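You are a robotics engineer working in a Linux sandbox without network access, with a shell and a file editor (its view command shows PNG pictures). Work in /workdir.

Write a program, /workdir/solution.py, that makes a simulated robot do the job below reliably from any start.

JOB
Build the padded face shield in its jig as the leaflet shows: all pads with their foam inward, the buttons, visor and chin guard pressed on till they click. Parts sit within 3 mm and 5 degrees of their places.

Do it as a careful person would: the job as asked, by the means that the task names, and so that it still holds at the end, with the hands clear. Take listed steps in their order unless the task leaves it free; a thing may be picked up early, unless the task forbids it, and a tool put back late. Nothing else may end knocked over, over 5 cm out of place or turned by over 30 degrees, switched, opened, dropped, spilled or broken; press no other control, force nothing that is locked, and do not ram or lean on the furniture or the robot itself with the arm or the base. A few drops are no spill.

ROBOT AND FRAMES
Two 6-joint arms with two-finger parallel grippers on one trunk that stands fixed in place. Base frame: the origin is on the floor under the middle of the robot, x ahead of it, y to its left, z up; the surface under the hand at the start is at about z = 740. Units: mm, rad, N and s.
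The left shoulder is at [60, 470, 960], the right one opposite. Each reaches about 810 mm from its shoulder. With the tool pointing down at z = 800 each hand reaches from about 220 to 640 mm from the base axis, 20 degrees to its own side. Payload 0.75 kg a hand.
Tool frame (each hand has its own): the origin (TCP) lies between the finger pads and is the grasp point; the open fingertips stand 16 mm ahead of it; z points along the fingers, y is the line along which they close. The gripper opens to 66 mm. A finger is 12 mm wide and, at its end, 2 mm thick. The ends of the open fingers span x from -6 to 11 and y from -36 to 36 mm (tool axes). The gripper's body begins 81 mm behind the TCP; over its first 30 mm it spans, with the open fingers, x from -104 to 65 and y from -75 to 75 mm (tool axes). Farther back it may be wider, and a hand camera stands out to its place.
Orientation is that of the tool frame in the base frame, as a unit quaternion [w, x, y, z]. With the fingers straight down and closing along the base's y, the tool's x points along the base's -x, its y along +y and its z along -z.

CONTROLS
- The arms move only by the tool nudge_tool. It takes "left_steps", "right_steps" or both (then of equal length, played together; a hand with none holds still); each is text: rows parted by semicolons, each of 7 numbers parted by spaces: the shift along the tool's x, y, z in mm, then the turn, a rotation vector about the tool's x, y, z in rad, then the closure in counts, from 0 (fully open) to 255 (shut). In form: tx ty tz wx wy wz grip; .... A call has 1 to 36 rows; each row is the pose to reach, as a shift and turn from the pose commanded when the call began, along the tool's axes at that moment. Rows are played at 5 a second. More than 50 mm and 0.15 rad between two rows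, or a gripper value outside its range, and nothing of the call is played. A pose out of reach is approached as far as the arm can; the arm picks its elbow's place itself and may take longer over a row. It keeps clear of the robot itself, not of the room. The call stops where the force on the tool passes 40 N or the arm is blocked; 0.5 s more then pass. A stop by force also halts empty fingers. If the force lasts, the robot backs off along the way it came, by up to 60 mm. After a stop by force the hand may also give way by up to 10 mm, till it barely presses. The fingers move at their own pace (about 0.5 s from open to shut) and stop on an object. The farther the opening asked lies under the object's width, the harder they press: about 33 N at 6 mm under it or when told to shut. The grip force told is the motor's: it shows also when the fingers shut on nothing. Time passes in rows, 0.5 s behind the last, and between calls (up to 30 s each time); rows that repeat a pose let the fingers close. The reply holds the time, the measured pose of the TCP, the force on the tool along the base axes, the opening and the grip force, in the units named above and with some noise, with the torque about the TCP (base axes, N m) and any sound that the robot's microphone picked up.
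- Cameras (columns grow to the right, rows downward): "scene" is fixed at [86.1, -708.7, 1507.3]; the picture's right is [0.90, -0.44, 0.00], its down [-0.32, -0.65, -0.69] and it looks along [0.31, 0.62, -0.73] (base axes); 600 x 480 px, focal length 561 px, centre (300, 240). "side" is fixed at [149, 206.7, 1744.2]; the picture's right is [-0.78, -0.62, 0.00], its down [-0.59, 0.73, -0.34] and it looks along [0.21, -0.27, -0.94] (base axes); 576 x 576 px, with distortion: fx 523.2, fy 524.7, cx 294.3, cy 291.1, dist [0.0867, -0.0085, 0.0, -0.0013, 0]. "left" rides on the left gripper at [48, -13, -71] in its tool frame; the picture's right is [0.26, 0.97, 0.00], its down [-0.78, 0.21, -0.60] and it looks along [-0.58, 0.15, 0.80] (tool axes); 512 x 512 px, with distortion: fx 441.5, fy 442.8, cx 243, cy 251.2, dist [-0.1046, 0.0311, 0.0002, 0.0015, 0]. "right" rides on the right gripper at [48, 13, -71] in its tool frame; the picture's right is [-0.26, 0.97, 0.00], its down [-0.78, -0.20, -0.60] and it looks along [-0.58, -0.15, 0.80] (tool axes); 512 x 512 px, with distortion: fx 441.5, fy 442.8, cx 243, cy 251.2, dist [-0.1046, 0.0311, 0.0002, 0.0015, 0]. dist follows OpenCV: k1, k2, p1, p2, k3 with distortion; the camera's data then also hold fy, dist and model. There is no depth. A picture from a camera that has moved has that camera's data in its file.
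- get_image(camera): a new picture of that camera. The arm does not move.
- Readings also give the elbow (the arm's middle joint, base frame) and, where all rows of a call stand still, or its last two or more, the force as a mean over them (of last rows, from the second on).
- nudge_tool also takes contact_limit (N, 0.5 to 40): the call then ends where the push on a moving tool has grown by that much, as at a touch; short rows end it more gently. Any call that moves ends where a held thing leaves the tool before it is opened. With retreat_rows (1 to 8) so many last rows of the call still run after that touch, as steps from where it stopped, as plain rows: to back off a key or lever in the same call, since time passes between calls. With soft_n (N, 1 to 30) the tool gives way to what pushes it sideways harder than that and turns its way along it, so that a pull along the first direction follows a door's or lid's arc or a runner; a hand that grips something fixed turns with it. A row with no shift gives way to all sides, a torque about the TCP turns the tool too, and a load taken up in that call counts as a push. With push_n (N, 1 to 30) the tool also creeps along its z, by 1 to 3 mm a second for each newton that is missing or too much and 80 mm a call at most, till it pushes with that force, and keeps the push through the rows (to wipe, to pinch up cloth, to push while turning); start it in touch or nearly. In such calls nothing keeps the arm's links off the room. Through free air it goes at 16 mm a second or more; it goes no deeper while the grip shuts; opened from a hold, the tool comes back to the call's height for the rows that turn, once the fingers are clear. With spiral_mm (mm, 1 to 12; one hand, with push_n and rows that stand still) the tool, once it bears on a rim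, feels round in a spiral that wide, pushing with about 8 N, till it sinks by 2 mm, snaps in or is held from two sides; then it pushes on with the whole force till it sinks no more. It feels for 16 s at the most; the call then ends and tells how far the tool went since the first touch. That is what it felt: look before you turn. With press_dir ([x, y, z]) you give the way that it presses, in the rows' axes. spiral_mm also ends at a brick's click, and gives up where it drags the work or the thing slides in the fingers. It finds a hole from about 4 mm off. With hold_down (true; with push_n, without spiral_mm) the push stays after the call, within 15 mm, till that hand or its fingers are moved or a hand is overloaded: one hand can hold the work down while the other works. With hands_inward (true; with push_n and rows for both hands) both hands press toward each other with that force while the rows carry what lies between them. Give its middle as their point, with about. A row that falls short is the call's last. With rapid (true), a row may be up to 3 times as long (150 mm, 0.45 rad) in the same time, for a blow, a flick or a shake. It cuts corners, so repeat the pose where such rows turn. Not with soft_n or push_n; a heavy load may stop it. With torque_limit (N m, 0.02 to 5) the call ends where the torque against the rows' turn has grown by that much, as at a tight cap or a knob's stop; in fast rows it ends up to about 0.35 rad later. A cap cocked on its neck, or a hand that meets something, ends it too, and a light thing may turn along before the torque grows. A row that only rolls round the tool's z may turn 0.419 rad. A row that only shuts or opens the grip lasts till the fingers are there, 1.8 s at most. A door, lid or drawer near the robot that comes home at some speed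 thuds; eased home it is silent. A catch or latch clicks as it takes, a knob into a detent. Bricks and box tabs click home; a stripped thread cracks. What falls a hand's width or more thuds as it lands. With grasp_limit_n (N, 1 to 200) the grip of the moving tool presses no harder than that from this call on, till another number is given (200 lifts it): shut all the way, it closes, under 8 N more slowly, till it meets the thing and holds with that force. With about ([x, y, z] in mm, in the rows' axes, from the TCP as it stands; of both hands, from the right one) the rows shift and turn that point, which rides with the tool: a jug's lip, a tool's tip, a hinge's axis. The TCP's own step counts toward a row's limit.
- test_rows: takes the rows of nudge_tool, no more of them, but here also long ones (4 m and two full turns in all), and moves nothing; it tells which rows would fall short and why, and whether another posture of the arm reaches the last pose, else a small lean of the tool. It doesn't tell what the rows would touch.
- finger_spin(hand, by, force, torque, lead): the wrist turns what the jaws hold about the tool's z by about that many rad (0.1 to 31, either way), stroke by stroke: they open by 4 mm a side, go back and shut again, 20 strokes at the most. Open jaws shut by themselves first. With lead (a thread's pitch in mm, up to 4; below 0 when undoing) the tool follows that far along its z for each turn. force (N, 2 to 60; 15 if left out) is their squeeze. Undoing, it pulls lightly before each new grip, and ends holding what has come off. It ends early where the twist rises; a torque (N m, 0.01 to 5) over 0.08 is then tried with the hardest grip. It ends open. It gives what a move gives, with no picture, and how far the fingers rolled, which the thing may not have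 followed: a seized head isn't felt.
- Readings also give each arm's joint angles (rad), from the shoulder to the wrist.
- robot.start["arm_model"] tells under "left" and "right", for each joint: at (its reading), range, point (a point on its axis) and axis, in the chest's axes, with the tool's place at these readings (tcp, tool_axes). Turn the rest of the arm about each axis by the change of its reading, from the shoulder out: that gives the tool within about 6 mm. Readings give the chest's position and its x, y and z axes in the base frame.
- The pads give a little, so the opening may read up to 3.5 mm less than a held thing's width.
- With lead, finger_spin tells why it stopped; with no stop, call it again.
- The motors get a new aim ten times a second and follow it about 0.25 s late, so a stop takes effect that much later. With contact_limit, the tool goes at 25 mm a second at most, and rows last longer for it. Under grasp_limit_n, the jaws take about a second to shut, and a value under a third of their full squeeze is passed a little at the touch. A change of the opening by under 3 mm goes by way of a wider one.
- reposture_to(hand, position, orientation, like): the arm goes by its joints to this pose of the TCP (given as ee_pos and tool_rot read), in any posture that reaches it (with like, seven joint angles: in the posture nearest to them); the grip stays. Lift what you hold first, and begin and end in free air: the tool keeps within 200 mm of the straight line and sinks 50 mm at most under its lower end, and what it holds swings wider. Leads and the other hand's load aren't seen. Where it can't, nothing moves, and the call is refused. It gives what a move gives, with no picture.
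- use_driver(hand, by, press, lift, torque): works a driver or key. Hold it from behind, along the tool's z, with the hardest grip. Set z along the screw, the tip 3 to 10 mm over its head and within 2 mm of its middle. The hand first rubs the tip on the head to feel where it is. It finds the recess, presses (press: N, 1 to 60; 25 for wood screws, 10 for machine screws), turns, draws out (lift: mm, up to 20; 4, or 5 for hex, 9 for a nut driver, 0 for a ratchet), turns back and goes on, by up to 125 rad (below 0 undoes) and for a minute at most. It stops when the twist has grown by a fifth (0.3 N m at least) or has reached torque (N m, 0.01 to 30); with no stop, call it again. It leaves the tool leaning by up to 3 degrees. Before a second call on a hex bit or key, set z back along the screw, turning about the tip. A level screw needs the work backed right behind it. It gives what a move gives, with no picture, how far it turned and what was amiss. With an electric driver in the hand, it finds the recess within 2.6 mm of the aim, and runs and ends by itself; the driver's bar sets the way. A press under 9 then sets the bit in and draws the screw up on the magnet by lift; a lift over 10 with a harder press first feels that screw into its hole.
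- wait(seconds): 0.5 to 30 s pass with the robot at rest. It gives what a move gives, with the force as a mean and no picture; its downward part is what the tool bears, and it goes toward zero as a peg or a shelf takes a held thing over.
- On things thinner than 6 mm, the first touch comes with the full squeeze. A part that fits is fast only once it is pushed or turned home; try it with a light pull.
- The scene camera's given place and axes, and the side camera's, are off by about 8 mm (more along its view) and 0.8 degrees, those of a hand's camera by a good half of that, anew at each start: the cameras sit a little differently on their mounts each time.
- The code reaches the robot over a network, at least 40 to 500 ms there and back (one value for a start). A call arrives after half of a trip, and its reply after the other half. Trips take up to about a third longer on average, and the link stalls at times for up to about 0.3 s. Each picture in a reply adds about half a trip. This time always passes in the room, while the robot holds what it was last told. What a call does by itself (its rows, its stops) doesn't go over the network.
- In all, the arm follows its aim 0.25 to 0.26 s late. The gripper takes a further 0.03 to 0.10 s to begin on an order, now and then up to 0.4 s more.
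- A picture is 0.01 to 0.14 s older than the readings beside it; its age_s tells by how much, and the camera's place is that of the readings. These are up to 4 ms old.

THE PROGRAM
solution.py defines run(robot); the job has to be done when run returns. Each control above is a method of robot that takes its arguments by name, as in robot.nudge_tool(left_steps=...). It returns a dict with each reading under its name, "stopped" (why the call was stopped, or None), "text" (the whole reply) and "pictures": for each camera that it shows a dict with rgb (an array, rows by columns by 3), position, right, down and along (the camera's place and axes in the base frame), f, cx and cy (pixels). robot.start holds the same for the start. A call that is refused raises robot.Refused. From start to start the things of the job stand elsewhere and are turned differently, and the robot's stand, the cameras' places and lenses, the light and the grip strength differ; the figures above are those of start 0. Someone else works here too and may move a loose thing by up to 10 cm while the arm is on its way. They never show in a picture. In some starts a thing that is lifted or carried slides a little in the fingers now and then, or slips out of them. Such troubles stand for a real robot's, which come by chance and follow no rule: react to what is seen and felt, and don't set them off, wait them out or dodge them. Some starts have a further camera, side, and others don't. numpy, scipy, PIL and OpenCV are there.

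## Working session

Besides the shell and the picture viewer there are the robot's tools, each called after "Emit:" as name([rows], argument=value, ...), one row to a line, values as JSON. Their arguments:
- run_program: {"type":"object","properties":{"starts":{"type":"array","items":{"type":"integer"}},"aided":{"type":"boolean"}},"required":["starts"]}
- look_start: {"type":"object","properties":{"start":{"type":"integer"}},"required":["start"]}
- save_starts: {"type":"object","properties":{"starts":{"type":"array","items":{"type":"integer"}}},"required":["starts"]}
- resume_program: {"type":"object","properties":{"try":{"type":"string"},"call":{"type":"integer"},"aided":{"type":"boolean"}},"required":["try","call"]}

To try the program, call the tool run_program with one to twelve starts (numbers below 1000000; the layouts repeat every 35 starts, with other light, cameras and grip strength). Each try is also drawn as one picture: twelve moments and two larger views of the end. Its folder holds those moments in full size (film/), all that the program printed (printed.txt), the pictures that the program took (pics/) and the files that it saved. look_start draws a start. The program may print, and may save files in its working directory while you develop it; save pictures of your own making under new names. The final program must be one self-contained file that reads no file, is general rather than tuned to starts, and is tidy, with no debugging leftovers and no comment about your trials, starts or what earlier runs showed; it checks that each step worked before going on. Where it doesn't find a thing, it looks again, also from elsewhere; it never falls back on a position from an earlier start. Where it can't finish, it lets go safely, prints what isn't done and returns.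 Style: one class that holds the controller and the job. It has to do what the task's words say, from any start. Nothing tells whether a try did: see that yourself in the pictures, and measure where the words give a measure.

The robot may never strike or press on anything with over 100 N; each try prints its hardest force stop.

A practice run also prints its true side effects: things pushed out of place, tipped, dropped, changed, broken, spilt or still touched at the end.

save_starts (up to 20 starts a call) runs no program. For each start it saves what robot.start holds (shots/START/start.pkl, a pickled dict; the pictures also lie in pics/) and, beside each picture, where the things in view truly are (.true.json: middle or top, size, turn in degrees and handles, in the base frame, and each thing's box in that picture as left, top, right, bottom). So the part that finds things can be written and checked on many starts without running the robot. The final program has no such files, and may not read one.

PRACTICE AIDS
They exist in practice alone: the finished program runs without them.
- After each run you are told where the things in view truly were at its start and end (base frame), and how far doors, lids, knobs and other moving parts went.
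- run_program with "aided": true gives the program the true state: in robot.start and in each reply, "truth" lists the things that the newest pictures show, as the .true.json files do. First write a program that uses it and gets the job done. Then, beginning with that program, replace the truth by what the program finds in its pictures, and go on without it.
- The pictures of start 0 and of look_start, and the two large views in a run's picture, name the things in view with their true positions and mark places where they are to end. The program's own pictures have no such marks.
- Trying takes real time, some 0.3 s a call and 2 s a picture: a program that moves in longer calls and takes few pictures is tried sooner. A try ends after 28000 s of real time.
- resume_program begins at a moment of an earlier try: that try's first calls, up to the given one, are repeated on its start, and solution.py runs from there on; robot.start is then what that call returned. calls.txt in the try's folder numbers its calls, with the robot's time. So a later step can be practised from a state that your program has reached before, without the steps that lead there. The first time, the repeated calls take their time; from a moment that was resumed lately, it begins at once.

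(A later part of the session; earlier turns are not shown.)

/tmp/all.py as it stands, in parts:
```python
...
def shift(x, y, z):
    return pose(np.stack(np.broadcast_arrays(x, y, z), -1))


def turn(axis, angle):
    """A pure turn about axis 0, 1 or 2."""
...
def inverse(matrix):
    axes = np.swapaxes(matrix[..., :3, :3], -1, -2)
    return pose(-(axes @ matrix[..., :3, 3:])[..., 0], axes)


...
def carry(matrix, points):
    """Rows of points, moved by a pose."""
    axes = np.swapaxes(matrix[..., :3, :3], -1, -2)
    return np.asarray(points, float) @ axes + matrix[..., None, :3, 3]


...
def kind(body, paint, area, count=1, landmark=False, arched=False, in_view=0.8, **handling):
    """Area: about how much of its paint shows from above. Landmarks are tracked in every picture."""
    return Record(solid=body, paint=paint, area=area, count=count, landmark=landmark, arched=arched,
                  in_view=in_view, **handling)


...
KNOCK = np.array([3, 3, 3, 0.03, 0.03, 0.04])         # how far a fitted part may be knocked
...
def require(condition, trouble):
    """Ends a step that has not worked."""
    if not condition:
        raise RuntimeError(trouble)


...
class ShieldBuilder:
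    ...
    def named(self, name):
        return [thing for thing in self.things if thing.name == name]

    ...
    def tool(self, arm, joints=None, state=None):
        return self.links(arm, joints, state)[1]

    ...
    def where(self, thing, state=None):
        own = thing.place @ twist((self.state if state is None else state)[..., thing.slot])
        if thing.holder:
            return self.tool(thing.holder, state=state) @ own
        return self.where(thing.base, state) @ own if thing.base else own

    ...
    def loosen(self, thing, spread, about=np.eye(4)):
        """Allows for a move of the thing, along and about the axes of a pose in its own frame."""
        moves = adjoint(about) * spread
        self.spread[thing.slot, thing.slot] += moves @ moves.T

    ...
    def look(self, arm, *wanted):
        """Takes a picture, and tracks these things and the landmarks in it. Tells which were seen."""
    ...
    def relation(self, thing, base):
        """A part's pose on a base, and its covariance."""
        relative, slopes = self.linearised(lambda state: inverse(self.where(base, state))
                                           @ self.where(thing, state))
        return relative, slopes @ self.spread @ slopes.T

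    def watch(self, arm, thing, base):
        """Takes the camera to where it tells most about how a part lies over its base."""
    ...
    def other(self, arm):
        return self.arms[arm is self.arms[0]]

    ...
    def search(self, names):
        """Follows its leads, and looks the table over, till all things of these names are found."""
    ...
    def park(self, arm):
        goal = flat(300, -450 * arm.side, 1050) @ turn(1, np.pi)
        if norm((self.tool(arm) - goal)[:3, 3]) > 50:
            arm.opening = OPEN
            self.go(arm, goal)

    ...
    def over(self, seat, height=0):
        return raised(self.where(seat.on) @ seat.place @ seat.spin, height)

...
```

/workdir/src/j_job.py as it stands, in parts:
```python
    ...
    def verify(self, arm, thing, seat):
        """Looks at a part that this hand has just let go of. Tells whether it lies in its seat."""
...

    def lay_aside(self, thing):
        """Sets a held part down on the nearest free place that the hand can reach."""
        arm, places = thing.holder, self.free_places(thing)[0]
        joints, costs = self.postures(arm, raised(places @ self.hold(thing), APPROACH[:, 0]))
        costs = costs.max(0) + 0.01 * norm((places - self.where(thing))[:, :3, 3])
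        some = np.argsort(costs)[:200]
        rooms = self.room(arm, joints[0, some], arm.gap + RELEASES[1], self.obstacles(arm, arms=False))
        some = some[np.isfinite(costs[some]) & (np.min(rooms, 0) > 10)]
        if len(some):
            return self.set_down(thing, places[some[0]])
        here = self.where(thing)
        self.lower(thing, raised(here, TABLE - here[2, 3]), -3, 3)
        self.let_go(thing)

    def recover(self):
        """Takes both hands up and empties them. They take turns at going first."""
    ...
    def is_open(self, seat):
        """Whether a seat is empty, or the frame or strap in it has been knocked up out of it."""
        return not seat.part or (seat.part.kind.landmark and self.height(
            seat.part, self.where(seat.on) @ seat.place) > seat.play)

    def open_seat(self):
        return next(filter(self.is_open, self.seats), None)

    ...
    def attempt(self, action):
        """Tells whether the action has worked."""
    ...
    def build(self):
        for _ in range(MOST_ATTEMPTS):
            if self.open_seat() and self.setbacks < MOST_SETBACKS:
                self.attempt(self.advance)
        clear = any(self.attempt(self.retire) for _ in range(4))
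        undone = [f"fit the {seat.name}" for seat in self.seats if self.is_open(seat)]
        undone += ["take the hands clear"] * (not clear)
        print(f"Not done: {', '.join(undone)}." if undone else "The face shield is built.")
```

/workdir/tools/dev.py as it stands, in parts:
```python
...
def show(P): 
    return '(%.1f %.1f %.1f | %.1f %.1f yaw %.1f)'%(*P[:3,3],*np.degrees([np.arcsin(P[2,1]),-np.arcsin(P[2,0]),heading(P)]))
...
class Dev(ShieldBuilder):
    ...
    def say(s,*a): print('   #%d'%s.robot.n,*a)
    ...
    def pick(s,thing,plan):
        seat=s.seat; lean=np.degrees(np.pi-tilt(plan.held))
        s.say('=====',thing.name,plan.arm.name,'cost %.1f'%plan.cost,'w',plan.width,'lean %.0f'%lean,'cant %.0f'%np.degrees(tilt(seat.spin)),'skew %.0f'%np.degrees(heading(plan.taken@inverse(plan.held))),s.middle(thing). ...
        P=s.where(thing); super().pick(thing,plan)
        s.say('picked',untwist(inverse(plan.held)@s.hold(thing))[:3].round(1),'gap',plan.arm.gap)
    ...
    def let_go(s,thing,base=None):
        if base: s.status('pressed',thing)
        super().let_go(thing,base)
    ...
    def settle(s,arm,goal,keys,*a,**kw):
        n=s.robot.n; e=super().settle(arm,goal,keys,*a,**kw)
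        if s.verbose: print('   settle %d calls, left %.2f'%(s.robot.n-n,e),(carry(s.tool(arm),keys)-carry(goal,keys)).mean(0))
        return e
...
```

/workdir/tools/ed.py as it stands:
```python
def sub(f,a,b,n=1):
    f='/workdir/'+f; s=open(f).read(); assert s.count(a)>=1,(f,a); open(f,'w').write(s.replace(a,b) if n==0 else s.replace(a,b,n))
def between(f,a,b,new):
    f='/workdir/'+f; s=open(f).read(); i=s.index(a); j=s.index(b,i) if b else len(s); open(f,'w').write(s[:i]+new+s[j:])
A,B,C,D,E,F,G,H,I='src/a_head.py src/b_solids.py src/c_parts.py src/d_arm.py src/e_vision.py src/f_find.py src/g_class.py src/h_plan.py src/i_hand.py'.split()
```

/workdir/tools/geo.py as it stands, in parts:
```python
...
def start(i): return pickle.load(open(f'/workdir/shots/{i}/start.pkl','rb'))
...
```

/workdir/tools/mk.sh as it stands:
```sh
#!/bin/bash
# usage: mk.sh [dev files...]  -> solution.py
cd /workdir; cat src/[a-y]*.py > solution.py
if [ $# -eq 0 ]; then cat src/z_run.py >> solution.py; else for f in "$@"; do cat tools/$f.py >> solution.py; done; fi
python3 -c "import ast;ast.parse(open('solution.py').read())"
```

```bash
cd /workdir && cat > /tmp/fm.py <<'E'
import re,sys,glob,numpy as np
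for f in sorted(glob.glob('/workdir/runs/%s_start*/trace.txt'%sys.argv[1])):
    out=[];last=None
    for l in open(f):
        m=re.search(r'frame misfit \S+ \((\S+) (\S+) (\S+) \| \S+ \S+ yaw (\S+)\)',l)
        if m: x,y,z,a=map(float,m.groups()); last=(x,y+88*np.radians(a),a)
        m=re.search(r'===== (\w+)',l)
        if m and last: out.append('%s%+.1f'%(m.group(1)[0],last[1])); keep=last; last=None
    print(f.split('/')[-2][4:],' '.join(out),'| x %.1f yaw %.1f'%(keep[0],keep[2]))
E
python3 /tmp/fm.py 039; cat src/h_plan.py
```

```text
start140 s-0.5 b-0.3 b-1.2 w+0.0 w+0.1 w+0.0 w+1.2 w+2.4 t-0.0 t-2.1 v-3.0 c-3.3 | x 0.7 yaw -1.3
start141 s-1.5 b-0.6 b-0.5 w-0.9 w-0.4 w-2.3 w-3.3 t-2.9 t-2.9 t-3.2 v-2.2 c-1.6 | x 0.2 yaw -0.6
start142 s-0.3 b-0.7 b-1.2 w-0.5 w-0.5 w-0.8 w-1.3 w-1.5 t-0.3 t-0.3 t+1.5 t+2.0 v+2.5 v+3.4 c+3.4 | x 0.8 yaw 1.4
start143 s-1.2 s-1.0 b-0.7 b-1.3 w-0.4 w+0.6 w+0.8 w+0.1 w+0.1 t+0.5 t+0.2 t+3.3 v+1.8 c+1.9 | x -0.1 yaw 0.8
start144 s-0.6 b+0.0 b+1.1 w+1.6 w+1.2 w+1.2 w+0.6 w-0.7 t-0.3 t-0.1 t+1.5 v+1.4 v+1.5 v+2.5 c+2.5 c+2.5 | x 0.5 yaw 1.0
start145 s+1.5 b+0.4 b+0.3 w-0.2 w+0.7 w-1.2 w-2.6 t-2.0 v-0.2 t-0.2 t-0.2 v-0.4 c-0.7 | x 0.2 yaw -0.1
start146 s-0.9 b-1.1 b-1.3 w-1.2 w-0.9 w-2.6 w-2.8 t-2.0 t-1.3 v-0.7 c-0.4 | x -0.4 yaw -0.4
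start147 s-1.4 b-0.9 b-0.8 w+0.5 w-1.2 w-0.3 w-1.7 t-1.4 t-1.9 c-3.2 v-3.4 c-2.5 | x 0.7 yaw -1.0
start148 s+0.8 b+0.4 b-0.9 w+0.4 w+0.4 w+1.8 w-1.6 w-2.9 t-2.1 t-2.1 t-1.3 v-3.0 v-3.1 c-2.0 | x 0.5 yaw -1.2
start149 s-0.4 s-0.4 b+0.2 b-0.0 w+1.7 w+0.2 w-1.7 w-2.0 t-1.5 t-1.0 t-0.9 v-0.2 c+1.1 | x -0.7 yaw 0.3
start150 s+0.2 s+0.2 b-0.6 b+0.1 w-0.6 w-0.6 w-0.6 w+0.2 w-0.6 t-0.1 t-0.1 v+0.4 t+0.4 t+0.4 v+0.2 c-0.1 | x 0.6 yaw -0.0
start151 s-1.1 b-1.0 b-2.3 w+0.2 w+2.0 w-0.6 w-2.2 t-1.3 t-1.3 t-2.7 v-3.3 v-3.3 c+1.9 | x 0.6 yaw 0.6

    # ------------------------------------------------------------ choosing hand and grip

    def grip_costs(self, arm, thing, place, taking):
        """How awkward it is to take or leave a part at this place, with each of its grips.

        Gives the costs, infinite for what cannot be done, and the tool's poses in the part's frame.
        """
        grips = thing.kind.grips
        cloud = self.obstacles(arm, without=thing, arms=False)
        cloud = np.vstack([cloud, carry(place, thing.solid.cloud)])
        openings = grips.opening if taking else grips.width + RELEASES[0] - 1
        tools = grips.tools if taking else grips.tools[:grips.square]
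        joints, costs = self.postures(arm, raised(place @ tools, APPROACH))
        costs = costs.max(0)
        costs[grips.square:] += grips.skew_cost
        for opening in np.unique(openings):
            some = np.isfinite(costs) & (openings == opening)
            if some.any():
                rooms = self.room(arm, joints[:, some].reshape(-1, 6), opening, cloud)
                fingers, bulk = (room.reshape(len(APPROACH), -1).min(0) for room in rooms)
                costs[some] += np.where((fingers > 0.5) & (bulk > 4),
                                        2 / (fingers + 1e-9) + (12 / (bulk + 1e-9)) ** 2, np.inf)
        return costs.min(0) + grips.cost / 2, tools[costs.argmin(0), np.arange(len(openings))]

    def effort(self, thing, place, taking):
        """The cost of the best hand and grip at this place; high but finite where there is none."""
        return min(HOPELESS, *(self.grip_costs(arm, thing, place, taking)[0].min() for arm in self.arms))

    def plan(self, thing, start, end):
        """The best way to carry a part from one pose to another in one grip."""
        grips, plans = thing.kind.grips, []
        for arm in self.arms:
            taking, taken = self.grip_costs(arm, thing, start, True)
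            leaving, left = self.grip_costs(arm, thing, end, False)
            best = np.argmin(taking + leaving + self.setbacks * self.chance.random(len(taking)))
            plans.append(Record(cost=(taking + leaving)[best], arm=arm, taken=taken[best],
                                held=grips.tools[0, best], width=grips.width[best],
                                opening=grips.opening[best],
                                spin=left[best] @ inverse(grips.tools[0, best])))
        return min(plans, key=lambda plan: plan.cost)

    def destination(self, name, seat=None):
        """Where a part of this name, or the one in this seat, is to lie in the end."""
        if name == "jig":
            return self.where(self.named("jig")[0])
        seat = seat or next(seat for seat in self.seats if seat.name == name)
        return self.destination(seat.base) @ seat.place

    def best_cant(self, thing, seat):
        """The least cant with which a hand can put the part in its seat at ease."""
        return min(seat.cants, key=lambda cant: 15 * tilt(cant) + self.effort(
            thing, self.destination(seat.name, seat) @ cant, False))

    @contextlib.contextmanager
    def supposing(self, thing, place):
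        """Plans are made meanwhile as if a loose thing stood at this place."""
        kept, thing.place = thing.place, place @ inverse(twist(self.state[thing.slot]))
        yield
        thing.place = kept

    def free_places(self, thing):
        """Poses on the bare table where a part may be set down, and how far other things are."""
        cells, bare = MAP[:, :, 0], np.pad(self.tops[1:-1, 1:-1] == TABLE, 1)
        spots = cells[::2, ::2][bare[::2, ::2] & (cells[::2, ::2, 0] < 660)]
        places = flat(*spots.T[..., None], np.arange(12) * np.pi / 6).reshape(-1, 4, 4)
        places = places @ pose(-thing.solid.middles.mean(0) * (1, 1, 0))
        others = [carry(self.where(other), other.solid.cloud) for other in self.things
                  if other is not thing] + [carry(self.destination("jig"), PLATE_GRID)]
        points = carry(places, thinned(thing.solid.cloud * (1, 1, 0), 15))[..., :2]
        edge, gap = (cKDTree(thinned(cloud[:, :2], 5)).query(points)[0].min(1)
                     for cloud in (cells[~bare], np.vstack(others)))
        free = (edge > 29) & (gap > 29)
        return places[free], gap[free]

    def stopover(self, thing, end, penalty=None):
        """The best place to set a part down and take it anew on its way, and what that costs."""
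        start, grips, (places, gaps) = self.where(thing), thing.kind.grips, self.free_places(thing)
        totals = (0.002 * norm(places[:, None, :3, 3] - [start[:3, 3], end[:3, 3]]).sum(1)
                  + (20 if penalty else 2) * np.maximum(1 - gaps / 200, 0) ** 2)
        for place, taking in ((start, True), (end, False)):
            legs = []
            for arm in self.arms:
                costs = self.grip_costs(arm, thing, place, taking)[0]
                some = np.argsort(costs)[:10]
                tools = places[:, None, None] @ grips.tools[:grips.square:2, some]
                legs.append((self.postures(arm, tools)[1] + costs[some] + grips.cost[some] / 2).min((1, 2)))
            totals = totals + np.min(legs, 0)
        options = []
        for _ in range(40):
            if len(options) < 6 and np.isfinite(totals).any():
                place = places[np.argmin(totals)]
                totals[norm((places - place)[:, :2, ::3] * (80, 1)).max(1) < 50] = np.inf
                cost = self.plan(thing, start, place).cost + self.plan(thing, place, end).cost
                if np.isfinite(cost):
                    options.append((cost + (penalty(place) if penalty else 0), place))
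        return min(options, key=lambda option: option[0], default=(np.inf, None))

    def clearing(self, thing, seat):
        """A move that has to come before this step, as a part and its new place, or None.

        The visor is tall. On the table it may bar the way to a part or a seat, and on the frame
        it may bar the way to the chin guard.
        """
        visor, guards = self.named("visor")[0], self.named("chin guard")
        if visor.base or thing is visor and not guards:
            return None
        wanted, seated = guards[0] if thing is visor else thing, self.destination("visor")

        def effort(visor_place, place=self.where(wanted)):
            with self.supposing(visor, visor_place):
                return self.effort(wanted, place, True) + (
                    0 if thing is visor else self.effort(thing, self.over(seat), False))

        bearable = effort(shift(0, 0, 0)) + AWKWARD / 2
        if thing is visor and effort(seated) < bearable:
            return None
        if effort(self.where(visor)) > bearable:
            mover, place = visor, self.stopover(visor, seated, effort)[1]
        elif thing is visor:
            mover, place = wanted, self.stopover(wanted, self.destination(wanted.name),
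                                                 lambda place: effort(seated, place))[1]
        else:
            return None
        return (mover, place) if place is not None and mover.stopovers < MOST_STOPOVERS else None
```

```bash
cd /workdir && cat tools/x11.py; cat tools/knock.py; cat src/h_survey.py; cat src/f_find.py
```

```text
import sys,traceback
def run(robot):
    out=sys.stdout; sys.stdout=open('trace.txt','w',buffering=1); t0=time.process_time(); b=None
    try:
        b=Dev(robot); b.verbose=1; b.build()
    except Exception: traceback.print_exc(file=sys.stdout)
    finally:
        sys.stdout.close(); sys.stdout=out
        if b: b.save()
    L=open('trace.txt').read().split('\n')
    print('calls',b.robot.n,'pics',b.np,'cpu %.0f'%(time.process_time()-t0),'setbacks',sum(l.startswith('Setback') for l in L),'stuck',sum(' stuck ' in l for l in L),L[-2][:150])
class Knock(Dev):
    """puts the frame onto the jig's guides unbeknown to the filter, to try the repair"""
    def __init__(s,robot):
        super().__init__(robot); s.todo={2,6,10,11}; s.rng=np.random.default_rng(int(abs(robot.start['left_ee_pos'][0])*10))
    def fill(s,seat):
        k=[i for i,x in enumerate(s.seats) if x is seat][0]
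        if k in s.todo:
            s.todo.discard(k); frame,jig=s.seats[0].part,s.named('jig')[0]
            P=s.where(frame); plan=s.plan(frame,P,P); s.say('KNOCK',k,'cost',plan.cost)
            if np.isfinite(plan.cost):
                s.pick(frame,plan); arm=plan.arm; hold=s.hold(frame)
                M=flat(*s.rng.uniform(-4,4,2),0,s.rng.choice([-1,1])*s.rng.uniform(0.03,0.07))
                s.step(arm,s.postures(arm,raised(P,8)@hold)[0]-arm.joints)
                s.step(arm,s.postures(arm,raised(P@M,8)@hold)[0]-arm.joints)
                s.let_go(frame,jig); s.anchor(frame,s.seats[0].place,base=jig); s.loosen(frame,planar(0.5,0.005))
                T=[t for t in s.robot.get_image(camera='scene').get('truth',[]) if 'frame' in t['name']]
                s.say('KNOCKED',show(M),[(t['centre'],t['yaw'],t['tilt']) for t in T])
        super().fill(seat)
Dev0=Dev; Dev=Knock

    # ------------------------------------------------------------ finding things

    def has_gone(self, arm, thing):
        """Whether the picture shows the ground where a thing which could not be tracked should be."""
        paint, chart = PAINTS.index(thing.kind.paint), read_chart(arm.view, self.bodies(arm))
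        own = draw([(thing.solid, inverse(self.eye(arm)) @ self.where(thing))]) == paint
        sight = own & chart.clear & (chart.expected == paint)
        bare = (chart.shows[WOOD] | chart.shows[BOARD]) & ~chart.shows[paint]
        if sight.sum() <= 0.3 * own.sum() or bare[sight].mean() < 0.25:
            return False
        return not self.refind(arm, thing, planar(3, 0.05)) and bare[sight].mean() > 0.45

    def add(self, arm, name, place, unseen):
        """Takes in a thing that was sighted, in the stead of an unseen one that it must be."""
        reach = 45 if len(self.named(name)) < self.kinds[name].count else np.inf
        gaps = [(norm((self.where(thing) - place)[:3, 3]), index)
                for index, thing in enumerate(unseen) if thing.name == name]
        if gaps and min(gaps)[0] < reach:
            self.forget(unseen.pop(min(gaps)[1]))
        if len(self.named(name)) < self.kinds[name].count:
            thing = self.new_thing(name, flat(*place[:2, 3], TABLE, heading(place)), planar(100, 0.5))
            if not self.track(arm, thing, search=SEARCH):
                self.forget(thing)

    def scan(self, arm):
        """Takes a picture, forgets what has gone, finds what is new, and maps the free table."""
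        things = sorted(self.things, key=lambda thing: -thing.kind.area)
        unseen = []
        for thing, seen in zip(things, self.look(arm, *things)):
            if not (seen or thing.fitted or thing.holder or thing.name == "jig"):
                if seen is False and self.has_gone(arm, thing):
                    self.forget(thing)
                else:
                    unseen.append(thing)
        for name, kind in self.kinds.items():
            if len(self.named(name)) < kind.count or name in (thing.name for thing in unseen):
                bodies = self.bodies(arm)
                for place, sure in sightings(arm.view, read_chart(arm.view, bodies), kind,
                                             self.eye(arm), bodies):
                    if sure:
                        self.add(arm, name, place, unseen)
                    else:
                        self.leads[name] = carry(place, kind.solid.middles).mean(0)[:2]
            if not self.named("jig"):
                return
        cells = np.clip(chart_cells(carry(inverse(self.eye(arm)), MAP)), 0, SIDE - 1)
        free = read_chart(arm.view, self.bodies(arm)).free[cells[..., 0], cells[..., 1]]
        self.tops = np.minimum(self.tops, np.where(free, MAP[..., 2], np.inf).min(2))
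        self.clutter = clutter_points(self.tops)

    def overlook(self, arm, target, distance):
        """Scans the table round a point, from a place where the camera has not been lately."""
        self.park(self.other(arm))
        joints, costs = self.viewpoints(arm, (*target, TABLE), distance * np.array([1, 1.15, 1.35]),
                                        (0.1, 0.35, 0.6))
        eyes = self.eye(arm, joints)
        costs = (costs + 6 * (np.pi - tilt(eyes)) ** 2 + 0.2 * norm(joints - arm.joints)
                 + 0.01 * norm(eyes[:, :3, 3] - (*target, TABLE)))
        for eye in arm.stations[-8:]:
            costs += 3 * np.exp(-(norm(eyes[:, :3, 3] - eye) / 120) ** 2)
        arm.opening = OPEN
        if any(self.travel(arm, self.tool(arm, joints[i])) for i in np.argsort(costs)[:4]):
            arm.stations.append(self.eye(arm)[:3, 3])
            self.scan(arm)
            if not arm.mounted:
                self.find_mount(arm)

    def nearer_arm(self, target):
        return self.arms[int(target[1] < 0)]

    def missing(self):
        return [name for name, kind in self.kinds.items() if len(self.named(name)) < kind.count]

    def search(self, names):
        """Follows its leads, and looks the table over, till all things of these names are found."""
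        near = next((self.leads[name] for name in names if name in self.leads), RASTER.mean(0))
        spots = list(RASTER[np.argsort(norm(RASTER - near))])
        for view in itertools.count():
            wanted = [name for name in self.missing() if name in names]
            if not (wanted and spots):
                return
            leads = [name for name in wanted if name in self.leads]
            target = self.leads.pop(leads[0]) if leads and view % 4 < 3 else spots.pop(0)
            self.overlook(self.nearer_arm(target), target, 360)

    def survey(self):
        """Finds the jig, learns on it how both arms are off, and finds the parts."""
        for arm in self.arms:
            if not arm.stations:
                self.find_mount(arm)
                self.reset_aim(arm)
        self.search(["jig"])
        require(self.named("jig"), "the jig is not found")
        middle = self.middle(self.named("jig")[0])
        for arm, spots in zip(self.arms, (QUARTERS[4:], QUARTERS[:4])):
            for target, distance in [(middle, 380), (middle, 280)] + [(spot, 380) for spot in spots]:
                self.overlook(arm, target, distance)
        self.search(self.kinds)
        self.surveyed = True
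# ---------------------------------------------------------------- finding things in pictures

# The tones in which each paint may show, less the tone of the table's wood.
TONE_RANGES = {"wood": ((-0.25, -0.3, -0.2), (0.15, 0.2, 0.15)),
               "board": ((-0.3, 0.14, -0.01), (-0.07, 0.5, 0.3)),
               "blue": ((-3, 0.5, -1), (0.3, 2, 0)),
               "green": ((-3, -1.5, -0.5), (-0.22, 0.14, 0.02)),
               "red": ((0.3, -0.6, -0.7), (2, 0.45, -0.03)),
               "yellow": ((-0.2, -2.5, -0.25), (0.15, -0.28, 0.15)),
               "orange": ((0.15, -2.5, -0.4), (0.62, 0.15, 0)),
               "black": ((-0.35, 0, -0.7), (0.1, 0.5, -0.17)),
               "white": ((-0.3, 0.1, -0.05), (-0.06, 0.5, 0.3)),
               "glass": ((-0.28, -0.05, -0.16), (-0.07, 0.35, -0.01))}
PITCH, SIDE = 0.0045, 300         # a chart is a picture drawn anew on a square grid of rays
SEARCH = np.diag(np.square((3, 3, 3, 0.04, 0.04, 0.06)))    # how far a match in it may be off
ZONE = (170, -660), (830, 540)    # the corners of the part of the table that is searched


def chart_rays(low=(0, 0), high=(SIDE, SIDE)):
    return rays((grid(*map(np.arange, low, high)) - SIDE / 2) * PITCH)


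def chart_cells(points):
    """Where points of the camera's frame fall in its chart."""
    return np.round(points[..., :2] / np.maximum(points[..., 2:], 30) / PITCH + SIDE / 2).astype(int)


def widened(mask, cells):
    return cv2.dilate(mask.astype("u1"), np.ones((2 * cells + 1,) * 2, "u1")) > 0


def draw(bodies, low=(0, 0), high=(SIDE, SIDE)):
    """The paint that should show in each cell of a part of the chart."""
    ways = chart_rays(low, high)
    return cast(bodies, ways.reshape(-1, 3))[1].reshape(ways.shape[:2])


def read_chart(view, bodies):
    """Where each paint may show, which cells the robot hides, and what the known bodies explain."""
    xy, inside = project(view, 100 * chart_rays())
    inside[[0, -1]] = inside[:, [0, -1]] = False
    seen = sample(view.tones, pixels(view, xy))
    expected = draw(bodies)
    woody = inside & (expected == WOOD) & (abs(seen - TONES[WOOD]) < (0.17, 0.28, 0.25)).all(-1)
    if woody.mean() > 0.05:
        view.wood = np.median(seen[woody], 0)
    seen = seen - view.wood
    clear = inside & ~widened(expected == FINGER, 3)
    shows = {PAINTS.index(paint): clear & ((seen > low) & (seen < high)).all(-1)
             for paint, (low, high) in TONE_RANGES.items()}
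    shows[WOOD] &= ~(shows[BOARD] | shows[BLACK] | shows[GLASS] & ~widened(expected == GLASS, 4))
    explained = shows[WOOD] | clear & widened((expected != WOOD) & (expected != GLASS), 4)
    specks = cv2.medianBlur(explained.astype("u1"), 5) == 0
    return Record(shows=shows, clear=clear, expected=expected, explained=explained,
                  free=widened(~widened(specks, 7), 6))


def on_level(eye, cells, height):
    """Where the rays through cells of the chart meet a level."""
    ways = rays((np.array(cells) - SIDE / 2) * PITCH) @ eye[:3, :3].T
    return eye[:3, 3] + ways * (height - eye[2, 3]) / np.minimum(ways[..., 2:], -0.1)


def match(evidence, body, eye, place):
    """Shifts a resting body to where it agrees best with the evidence for its paints."""
    seen = inverse(eye) @ place
    corners = chart_cells(carry(seen, body.hull.corners))
    low, high = corners.min(0), corners.max(0) + 1
    paints, reach = draw([(body, seen)], low, high), (high - low).max() // 2
    size, middle = (high - low + 2 * reach)[::-1], (low + high - 1)[::-1] / 2
    scores = sum(cv2.matchTemplate(cv2.getRectSubPix(evidence[paint], size.tolist(), middle.tolist()),
                                   (paints == paint).astype("f4"), cv2.TM_CCORR)
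                 / np.sqrt((paints == paint).sum() + 1) for paint in set(body.paints))
    moved = np.array(np.unravel_index(scores.argmax(), scores.shape)) - reach
    ends = on_level(eye, middle[::-1] + np.outer((0, 1), moved), carry(place, body.middles)[:, 2].mean())
    return scores.max(), pose(ends[1] - ends[0]) @ place


def best_match(evidence, body, eye, middle):
    """The pose of a body that rests near this point and agrees best with the evidence."""
    centre = pose(body.middles.mean(0) * (1, 1, 0))
    places = flat(*middle, TABLE, np.arange(18) * np.pi / 9) @ inverse(centre)
    for kept, angle in ((4, 0.12), (2, 0.04), (1, 0)):
        best = sorted((match(evidence, body, eye, place) for place in places), key=lambda m: -m[0])
        places = [place @ centre @ turn(2, change) @ inverse(centre)
                  for _, place in best[:kept] for change in (-angle, 0, angle)]
    return places[0]


def blobs(chart, mask, kind, eye):
    """The patches of a mask that lie on the table, free of clutter, and are about a thing's size."""
    _, labels, stats, middles = cv2.connectedComponentsWithStats(cv2.medianBlur(mask.astype("u1"), 3))
    middles = on_level(eye, middles[:, ::-1], TABLE + kind.solid.middles[:, 2].mean())
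    sizes = stats[:, cv2.CC_STAT_AREA] * (norm(middles - eye[:3, 3]) * PITCH) ** 2 / kind.area
    inside = ((middles[:, :2] > ZONE[0]) & (middles[:, :2] < ZONE[1])).all(1)
    for label in np.flatnonzero((inside & (sizes > 0.25) & (sizes < 4))[1:]) + 1:
        blob = labels == label
        ring = widened(blob, 7) & ~widened(blob, 3) & chart.clear
        if chart.explained[ring].sum() > 0.5 * ring.sum():
            yield blob, middles[label, :2]


def sightings(view, chart, kind, eye, others):
    """Poses at which the picture shows things of a kind where none was expected.

    With each comes whether enough of the thing is seen to be sure of it.
    """
    body, paint = kind.solid, PAINTS.index(kind.paint)
    evidence = {p: ((chart.clear & ~widened(chart.expected == p, 3)) * (2 * chart.shows[p] - 1)
                    ).astype("f4") for p in set(body.paints)}
    taken = np.zeros((SIDE, SIDE), bool)
    for blob, middle in blobs(chart, evidence[paint] > 0, kind, eye):
        if taken[blob].any():
            continue
        place = best_match(evidence, body, eye, middle)
        found = fit(view, body, inverse(eye) @ place, SEARCH, others)
        if found and found.good:
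            place = place @ twist(found.twist)
            shown = draw([(body, inverse(eye) @ place)])
            own, whole = shown == paint, widened(shown != WOOD, 2)
            if (evidence[paint][own] > 0).sum() > 0.55 * chart.clear[own].sum() and whole[blob].mean() > 0.7:
                taken |= whole
                yield place, found.share > 0.75 and chart.clear[own].mean() > kind.in_view


# ---------------------------------------------------------------- the map of what else stands there

MAP = grid(np.arange(190, 950, 15), np.arange(-700, 560, 15), TABLE + np.arange(0, 281, 20))
ROOF = grid(np.arange(210, 900, 25), np.arange(-690, 520, 25), [TABLE + 165]).reshape(-1, 3)


def clutter_points(tops):
    """Points on whatever may stand on the table, from the levels above which it was seen to be free.

    Things are taken to rise from their near edge no more steeply than the leaflet, which leans back.
    """
    tops = ndimage.grey_closing(ndimage.grey_opening(tops, 2), 3)
    rows = np.arange(len(tops))[:, None]
    behind = rows - np.maximum.accumulate(np.where(tops == TABLE, rows, -1))
    tops = np.minimum(tops, TABLE + np.where(behind > rows, 0, 10 + 26 * behind))
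    lowest = ndimage.grey_erosion(tops, 3)
    levels = MAP[..., 2]
    return MAP[(levels > TABLE) & (levels <= tops[..., None]) & (levels > lowest[..., None] - 20)]
```

```bash
cd /workdir && cat > /tmp/e.py <<'E'
exec(open('/workdir/tools/ed.py').read())
S='src/h_survey.py'; J='src/j_job.py'
sub(J,'''    def lay_aside(self, thing):''','''    def centre(self, seat):
        """Takes the frame by a button, and slides it to the middle of its play in the jig."""
        plans = [(self.plan(t, self.where(t), self.where(t)), t) for t in self.named("button") if t.fitted]
        plan, button = min(plans, key=lambda pair: pair[0].cost)
        require(np.isfinite(plan.cost), "no button can be reached")
        frame, arm, watcher = seat.part, plan.arm, self.other(plan.arm)
        self.pick(button, plan)
        try:
            self.watch(watcher, frame, seat.on)
            for _ in range(4):
                self.loosen(frame, KNOCK / 3)
                if not all(self.look(watcher, seat.on, frame)) or self.misfit(frame, seat) < 0.45:
                    break
                hold = inverse(self.where(frame)) @ self.tool(arm)
                self.settle(arm, self.over(seat) @ hold, carry(inverse(hold), frame.kind.keys), rounds=3)
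        finally:
            self.let_go(button, frame)
            self.loosen(frame, KNOCK / 3)

    def is_centred(self, seat):
        return self.verify(self.arms[0], seat.part, seat) and self.misfit(seat.part, seat) < 0.8

    def finish(self):
        """Fitting the parts shifts the frame in the jig. Sees to it that all end at their places."""
        if self.setbacks:
            self.recover()
        if not self.is_centred(self.seats[0]):
            self.centre(self.seats[0])
            require(self.is_centred(self.seats[0]), "the shield is not in the middle of its jig")

    def lay_aside(self, thing):''')
sub(J,'''        clear = any(self.attempt(self.retire) for _ in range(4))
        undone = [f"fit the {seat.name}" for seat in self.seats if self.is_open(seat)]
        undone += ["take the hands clear"] * (not clear)
''','''        undone = [f"fit the {seat.name}" for seat in self.seats if self.is_open(seat)]
        if not (undone or any(self.attempt(self.finish) for _ in range(4))):
            undone.append("centre the shield in its jig")
        if not any(self.attempt(self.retire) for _ in range(4)):
            undone.append("take the hands clear")
''')
E
python3 /tmp/e.py
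cat >> tools/dev.py <<'E'
    def rel(s): return show(inverse(s.seats[0].place)@s.relation(s.seats[0].part,s.seats[0].on)[0])
    def is_centred(s,seat):
        s.seat=seat; ok=super().is_centred(seat); s.say('is_centred',ok,'misfit %.2f'%s.misfit(seat.part,seat),s.rel()); return ok
    incentre=False
    def centre(s,seat):
        s.incentre=True
        try: super().centre(seat)
        finally: s.incentre=False
    def misfit(s,thing,seat):
        m=super().misfit(thing,seat)
        if s.incentre: s.say('  centring %.2f'%m,s.rel(),[np.array(s.robot.log[-2][2][a.name+'_contact_force']) for a in s.arms if a.load])
        return m
E
cat > tools/cen.py <<'E'
class Cen(Dev):
    """after the build: pushes the shield off centre and centres it again, several times"""
    def tell(s,tag):
        T={t['name']:t for t in s.robot.get_image(camera='scene').get('truth',[])}
        s.say(tag,s.rel(),[(k[-5:],T[k]['centre'],T[k]['yaw'],T[k].get('tilt')) for k in ('shield frame','chin guard') if k in T])
    def retire(s):
        seat=s.seats[0]; rng=np.random.default_rng(int(abs(s.robot.start['left_ee_pos'][0])*10))
        if not s.open_seat():
            s.tell('BUILT')
            for k in range(3):
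                kept=seat.place; sg=rng.choice([-1,1])
                seat.place=kept@shift(-36,0.5*sg,0)@turn(2,sg*0.024)@shift(36,0,0); s.setbacks=0
                s.attempt(lambda:s.centre(seat)); seat.place=kept
                for a in s.arms: s.park(a)
                s.tell('OFF'); ok=any(s.attempt(s.finish) for _ in range(4))
                for a in s.arms: s.park(a)
                s.tell('BACK %s'%ok)
        super().retire()
Dev0=Dev; Dev=Cen
E
tools/mk.sh dev cen x11
```

```text
(no output)
```

Emit:
run_program(starts=[0,1,3,4,5,20], aided=true)

```text
start 0: the program ran to its end; ended at 1560 s after 996 calls; force stops 0; side effects: none; picture: runs/040_start0/film.png
truly, at the start (base frame, mm): shield frame middle [347.0, 224.0, 753.0], turned 171.0 degrees; back strap middle [558.0, 225.0, 747.0], turned 48.0 degrees; wide pad middle [600.0, -379.0, 749.0], turned -42.0 degrees; wide pad middle [440.0, -192.0, 749.0], turned -50.0 degrees; wide pad middle [526.0, -223.0, 749.0], turned 158.0 degrees; wide pad middle [310.0, -257.0, 749.0], turned 95.0 degrees; temple pad middle [581.0, -224.0, 749.0], turned 86.0 degrees; temple pad middle [270.0, -197.0, 749.0], turned -156.0 degrees; strap button middle [286.0, -359.0, 746.0], turned 140.0 degrees; strap button middle [291.0, -102.0, 746.0], turned -160.0 degrees; shield visor middle [431.0, -449.0, 820.0], turned 166.0 degrees; chin guard middle [377.0, -275.0, 747.0], turned 90.0 degrees
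truly, at the end (base frame, mm): shield frame middle [476.0, -20.0, 761.0], turned -90.0 degrees; back strap middle [377.0, -20.0, 763.0], turned -90.0 degrees; wide pad middle [360.0, -19.0, 763.0], turned 90.0 degrees; wide pad middle [513.0, 27.0, 759.0], turned -45.0 degrees; wide pad middle [513.0, -67.0, 759.0], turned -135.0 degrees; wide pad middle [532.0, -20.0, 759.0], turned -90.0 degrees; temple pad middle [465.0, 47.0, 759.0], turned 0.0 degrees; temple pad middle [465.0, -87.0, 759.0], turned -180.0 degrees; strap button middle [393.0, -92.0, 775.0], turned 162.0 degrees; strap button middle [393.0, 52.0, 775.0], turned 133.0 degrees; shield visor middle [530.0, -20.0, 831.0], turned -90.0 degrees; chin guard middle [550.0, -20.0, 911.0], turned -90.0 degrees; clip packet middle [410.0, -580.0, 751.0], turned -95.0 degrees; ear saver bundle middle [320.0, -630.0, 750.0], turned -86.0 degrees; elastic roll middle [410.0, -680.0, 750.0], turned -90.0 degrees; pad packet middle [510.0, -640.0, 751.0], turned -95.0 degrees
calls 996 pics 224 cpu 356 setbacks 3 stuck 3 The face shield is built.

start 1: the program ran to its end; ended at 1827 s after 1052 calls; force stops 0; side effects: none; picture: runs/040_start1/film.png
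truly, at the start (base frame, mm): shield frame middle [312.0, 395.0, 753.0], turned -82.0 degrees; back strap middle [511.0, 280.0, 747.0], turned -50.0 degrees; wide pad middle [235.0, 141.0, 749.0], turned -177.0 degrees; wide pad middle [598.0, 92.0, 749.0], turned -28.0 degrees; wide pad middle [280.0, -108.0, 749.0], turned 77.0 degrees; wide pad middle [344.0, -356.0, 749.0], turned -2.0 degrees; temple pad middle [280.0, -403.0, 749.0], turned 56.0 degrees; temple pad middle [325.0, -249.0, 749.0], turned 159.0 degrees; strap button middle [297.0, -59.0, 746.0], turned 177.0 degrees; strap button middle [318.0, 248.0, 746.0], turned -82.0 degrees; shield visor middle [458.0, -155.0, 820.0], turned -166.0 degrees; chin guard middle [482.0, -336.0, 747.0], turned 50.0 degrees
truly, at the end (base frame, mm): shield frame middle [426.0, 80.0, 761.0], turned -90.0 degrees; back strap middle [327.0, 80.0, 763.0], turned -90.0 degrees; wide pad middle [482.0, 80.0, 759.0], turned -90.0 degrees; wide pad middle [310.0, 79.0, 763.0], turned 90.0 degrees; wide pad middle [463.0, 127.0, 759.0], turned -45.0 degrees; wide pad middle [462.0, 32.0, 759.0], turned -135.0 degrees; temple pad middle [416.0, 13.0, 759.0], turned -180.0 degrees; temple pad middle [415.0, 147.0, 759.0], turned 0.0 degrees; strap button middle [343.0, 151.0, 775.0], turned 93.0 degrees; strap button middle [344.0, 7.0, 775.0], turned 90.0 degrees; shield visor middle [480.0, 80.0, 831.0], turned -90.0 degrees; chin guard middle [500.0, 80.0, 911.0], turned -89.0 degrees; clip packet middle [360.0, -480.0, 751.0], turned -95.0 degrees; ear saver bundle middle [270.0, -530.0, 750.0], turned -86.0 degrees; elastic roll middle [360.0, -580.0, 750.0], turned -90.0 degrees; pad packet middle [460.0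, -540.0, 751.0], turned -95.0 degrees
calls 1052 pics 245 cpu 408 setbacks 1 stuck 2 The face shield is built.

start 3: the program ran to its end; ended at 1575 s after 996 calls; force stops 0; side effects: none; picture: runs/040_start3/film.png
truly, at the start (base frame, mm): shield frame middle [402.0, 320.0, 753.0], turned 88.0 degrees; back strap middle [645.0, 258.0, 747.0], turned 99.0 degrees; wide pad middle [335.0, -426.0, 749.0], turned 84.0 degrees; wide pad middle [389.0, -518.0, 749.0], turned -41.0 degrees; wide pad middle [549.0, -335.0, 749.0], turned 172.0 degrees; wide pad middle [323.0, -20.0, 749.0], turned -96.0 degrees; temple pad middle [352.0, -247.0, 749.0], turned -175.0 degrees; temple pad middle [365.0, -140.0, 749.0], turned 17.0 degrees; strap button middle [362.0, 129.0, 746.0], turned 131.0 degrees; strap button middle [479.0, -184.0, 746.0], turned 35.0 degrees; shield visor middle [659.0, -240.0, 820.0], turned -121.0 degrees; chin guard middle [704.0, -389.0, 747.0], turned 167.0 degrees; clip packet middle [460.0, -580.0, 751.0], turned -95.0 degrees
truly, at the end (base frame, mm): shield frame middle [526.0, -20.0, 761.0], turned -90.0 degrees; back strap middle [427.0, -19.0, 763.0], turned -90.0 degrees; wide pad middle [563.0, 28.0, 759.0], turned -45.0 degrees; wide pad middle [410.0, -19.0, 763.0], turned 90.0 degrees; wide pad middle [562.0, -68.0, 759.0], turned -135.0 degrees; wide pad middle [582.0, -20.0, 759.0], turned -90.0 degrees; temple pad middle [514.0, 48.0, 759.0], turned 0.0 degrees; temple pad middle [514.0, -87.0, 759.0], turned 180.0 degrees; strap button middle [443.0, 53.0, 775.0], turned -9.0 degrees; strap button middle [443.0, -91.0, 775.0], turned 57.0 degrees; shield visor middle [580.0, -20.0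, 831.0], turned -90.0 degrees; chin guard middle [600.0, -20.0, 911.0], turned -90.0 degrees; ear saver bundle middle [370.0, -630.0, 750.0], turned -86.0 degrees; clip packet middle [460.0, -580.0, 751.0], turned -95.0 degrees; elastic roll middle [460.0, -680.0, 750.0], turned -90.0 degrees
calls 996 pics 223 cpu 289 setbacks 0 stuck 1 The face shield is built.

start 4: the program ran to its end; ended at 1558 s after 1016 calls; force stops 0; side effects: none; picture: runs/040_start4/film.png
truly, at the start (base frame, mm): shield frame middle [392.0, 356.0, 753.0], turned 42.0 degrees; back strap middle [638.0, 304.0, 747.0], turned 118.0 degrees; wide pad middle [371.0, 91.0, 749.0], turned -75.0 degrees; wide pad middle [321.0, -289.0, 749.0], turned -123.0 degrees; wide pad middle [509.0, -130.0, 749.0], turned 43.0 degrees; wide pad middle [559.0, -229.0, 749.0], turned 97.0 degrees; temple pad middle [562.0, -304.0, 749.0], turned 81.0 degrees; temple pad middle [368.0, -72.0, 749.0], turned 23.0 degrees; strap button middle [361.0, -120.0, 746.0], turned 37.0 degrees; strap button middle [318.0, -118.0, 746.0], turned -156.0 degrees; shield visor middle [652.0, -116.0, 820.0], turned 103.0 degrees; chin guard middle [413.0, -389.0, 747.0], turned -171.0 degrees; clip packet middle [460.0, -480.0, 751.0], turned -95.0 degrees; ear saver bundle middle [370.0, -530.0, 750.0], turned -86.0 degrees
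truly, at the end (base frame, mm): shield frame middle [526.0, 80.0, 761.0], turned -90.0 degrees; back strap middle [427.0, 80.0, 763.0], turned -90.0 degrees; wide pad middle [582.0, 79.0, 759.0], turned -90.0 degrees; wide pad middle [410.0, 80.0, 763.0], turned 90.0 degrees; wide pad middle [563.0, 127.0, 759.0], turned -45.0 degrees; wide pad middle [563.0, 33.0, 759.0], turned -135.0 degrees; temple pad middle [516.0, 13.0, 759.0], turned -180.0 degrees; temple pad middle [515.0, 147.0, 759.0], turned 0.0 degrees; strap button middle [443.0, 8.0, 775.0], turned -37.0 degrees; strap button middle [443.0, 152.0, 775.0], turned 123.0 degrees; shield visor middle [580.0, 80.0, 831.0], turned -90.0 degrees; chin guard middle [600.0, 80.0, 911.0], turned -90.0 degrees; ear saver bundle middle [370.0, -530.0, 750.0], turned -86.0 degrees; clip packet middle [460.0, -480.0, 751.0], turned -95.0 degrees; elastic roll middle [460.0, -580.0, 750.0], turned -90.0 degrees; pad packet middle [560.0, -540.0, 751.0], turned -95.0 degrees
calls 1016 pics 220 cpu 329 setbacks 3 stuck 2 The face shield is built.

start 5: the program ran to its end; ended at 1827 s after 1107 calls; force stops 0; side effects: none; picture: runs/040_start5/film.png
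truly, at the start (base frame, mm): shield frame middle [476.0, 227.0, 753.0], turned 89.0 degrees; back strap middle [685.0, 202.0, 747.0], turned -121.0 degrees; wide pad middle [326.0, -94.0, 749.0], turned 118.0 degrees; wide pad middle [450.0, -529.0, 749.0], turned 132.0 degrees; wide pad middle [480.0, -309.0, 749.0], turned 132.0 degrees; wide pad middle [386.0, -477.0, 749.0], turned -39.0 degrees; temple pad middle [411.0, -278.0, 749.0], turned 119.0 degrees; temple pad middle [691.0, -173.0, 749.0], turned 124.0 degrees; strap button middle [530.0, -263.0, 746.0], turned 37.0 degrees; strap button middle [484.0, 97.0, 746.0], turned 60.0 degrees; shield visor middle [629.0, -328.0, 820.0], turned -96.0 degrees; chin guard middle [437.0, -398.0, 747.0], turned 15.0 degrees
truly, at the end (base frame, mm): shield frame middle [526.0, -70.0, 761.0], turned -90.0 degrees; back strap middle [428.0, -70.0, 763.0], turned -90.0 degrees; wide pad middle [563.0, -23.0, 759.0], turned -45.0 degrees; wide pad middle [582.0, -71.0, 759.0], turned -90.0 degrees; wide pad middle [563.0, -117.0, 759.0], turned -135.0 degrees; wide pad middle [411.0, -70.0, 763.0], turned 90.0 degrees; temple pad middle [516.0, -3.0, 759.0], turned 0.0 degrees; temple pad middle [515.0, -137.0, 759.0], turned 180.0 degrees; strap button middle [443.0, -142.0, 775.0], turned -93.0 degrees; strap button middle [444.0, 2.0, 775.0], turned 72.0 degrees; shield visor middle [580.0, -71.0, 831.0], turned -90.0 degrees; chin guard middle [600.0, -71.0, 911.0], turned -91.0 degrees; ear saver bundle middle [370.0, -680.0, 750.0], turned -86.0 degrees; clip packet middle [460.0, -630.0, 751.0], turned -95.0 degrees
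calls 1107 pics 244 cpu 342 setbacks 0 stuck 1 The face shield is built.

start 20: the program ran to its end; ended at 2458 s after 1348 calls; force stops 0; side effects: none; picture: runs/040_start20/film.png
truly, at the start (base frame, mm): shield frame middle [443.0, 322.0, 753.0], turned 105.0 degrees; back strap middle [695.0, 266.0, 747.0], turned 114.0 degrees; wide pad middle [501.0, -138.0, 749.0], turned 77.0 degrees; wide pad middle [466.0, -196.0, 749.0], turned 75.0 degrees; wide pad middle [418.0, -308.0, 749.0], turned -156.0 degrees; wide pad middle [678.0, -254.0, 749.0], turned 17.0 degrees; temple pad middle [601.0, -275.0, 749.0], turned -60.0 degrees; temple pad middle [407.0, -379.0, 749.0], turned 85.0 degrees; strap button middle [373.0, -158.0, 746.0], turned -160.0 degrees; strap button middle [579.0, -222.0, 746.0], turned -81.0 degrees; shield visor middle [683.0, -148.0, 820.0], turned -179.0 degrees; chin guard middle [525.0, -340.0, 747.0], turned 79.0 degrees
truly, at the end (base frame, mm): shield frame middle [575.0, 30.0, 761.0], turned -90.0 degrees; back strap middle [477.0, 30.0, 763.0], turned -90.0 degrees; wide pad middle [612.0, 77.0, 759.0], turned -45.0 degrees; wide pad middle [632.0, 29.0, 759.0], turned -90.0 degrees; wide pad middle [613.0, -17.0, 759.0], turned -135.0 degrees; wide pad middle [460.0, 30.0, 763.0], turned 90.0 degrees; temple pad middle [564.0, 97.0, 759.0], turned 0.0 degrees; temple pad middle [564.0, -37.0, 759.0], turned -180.0 degrees; strap button middle [493.0, -42.0, 775.0], turned 107.0 degrees; strap button middle [493.0, 102.0, 775.0], turned -111.0 degrees; shield visor middle [630.0, 30.0, 831.0], turned -90.0 degrees; chin guard middle [649.0, 30.0, 911.0], turned -90.0 degrees;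 leaflet middle [910.0, 60.0, 873.0], turned -91.0 degrees
calls 1348 pics 304 cpu 516 setbacks 10 stuck 3 KeyError: 'left_contact_force'
```

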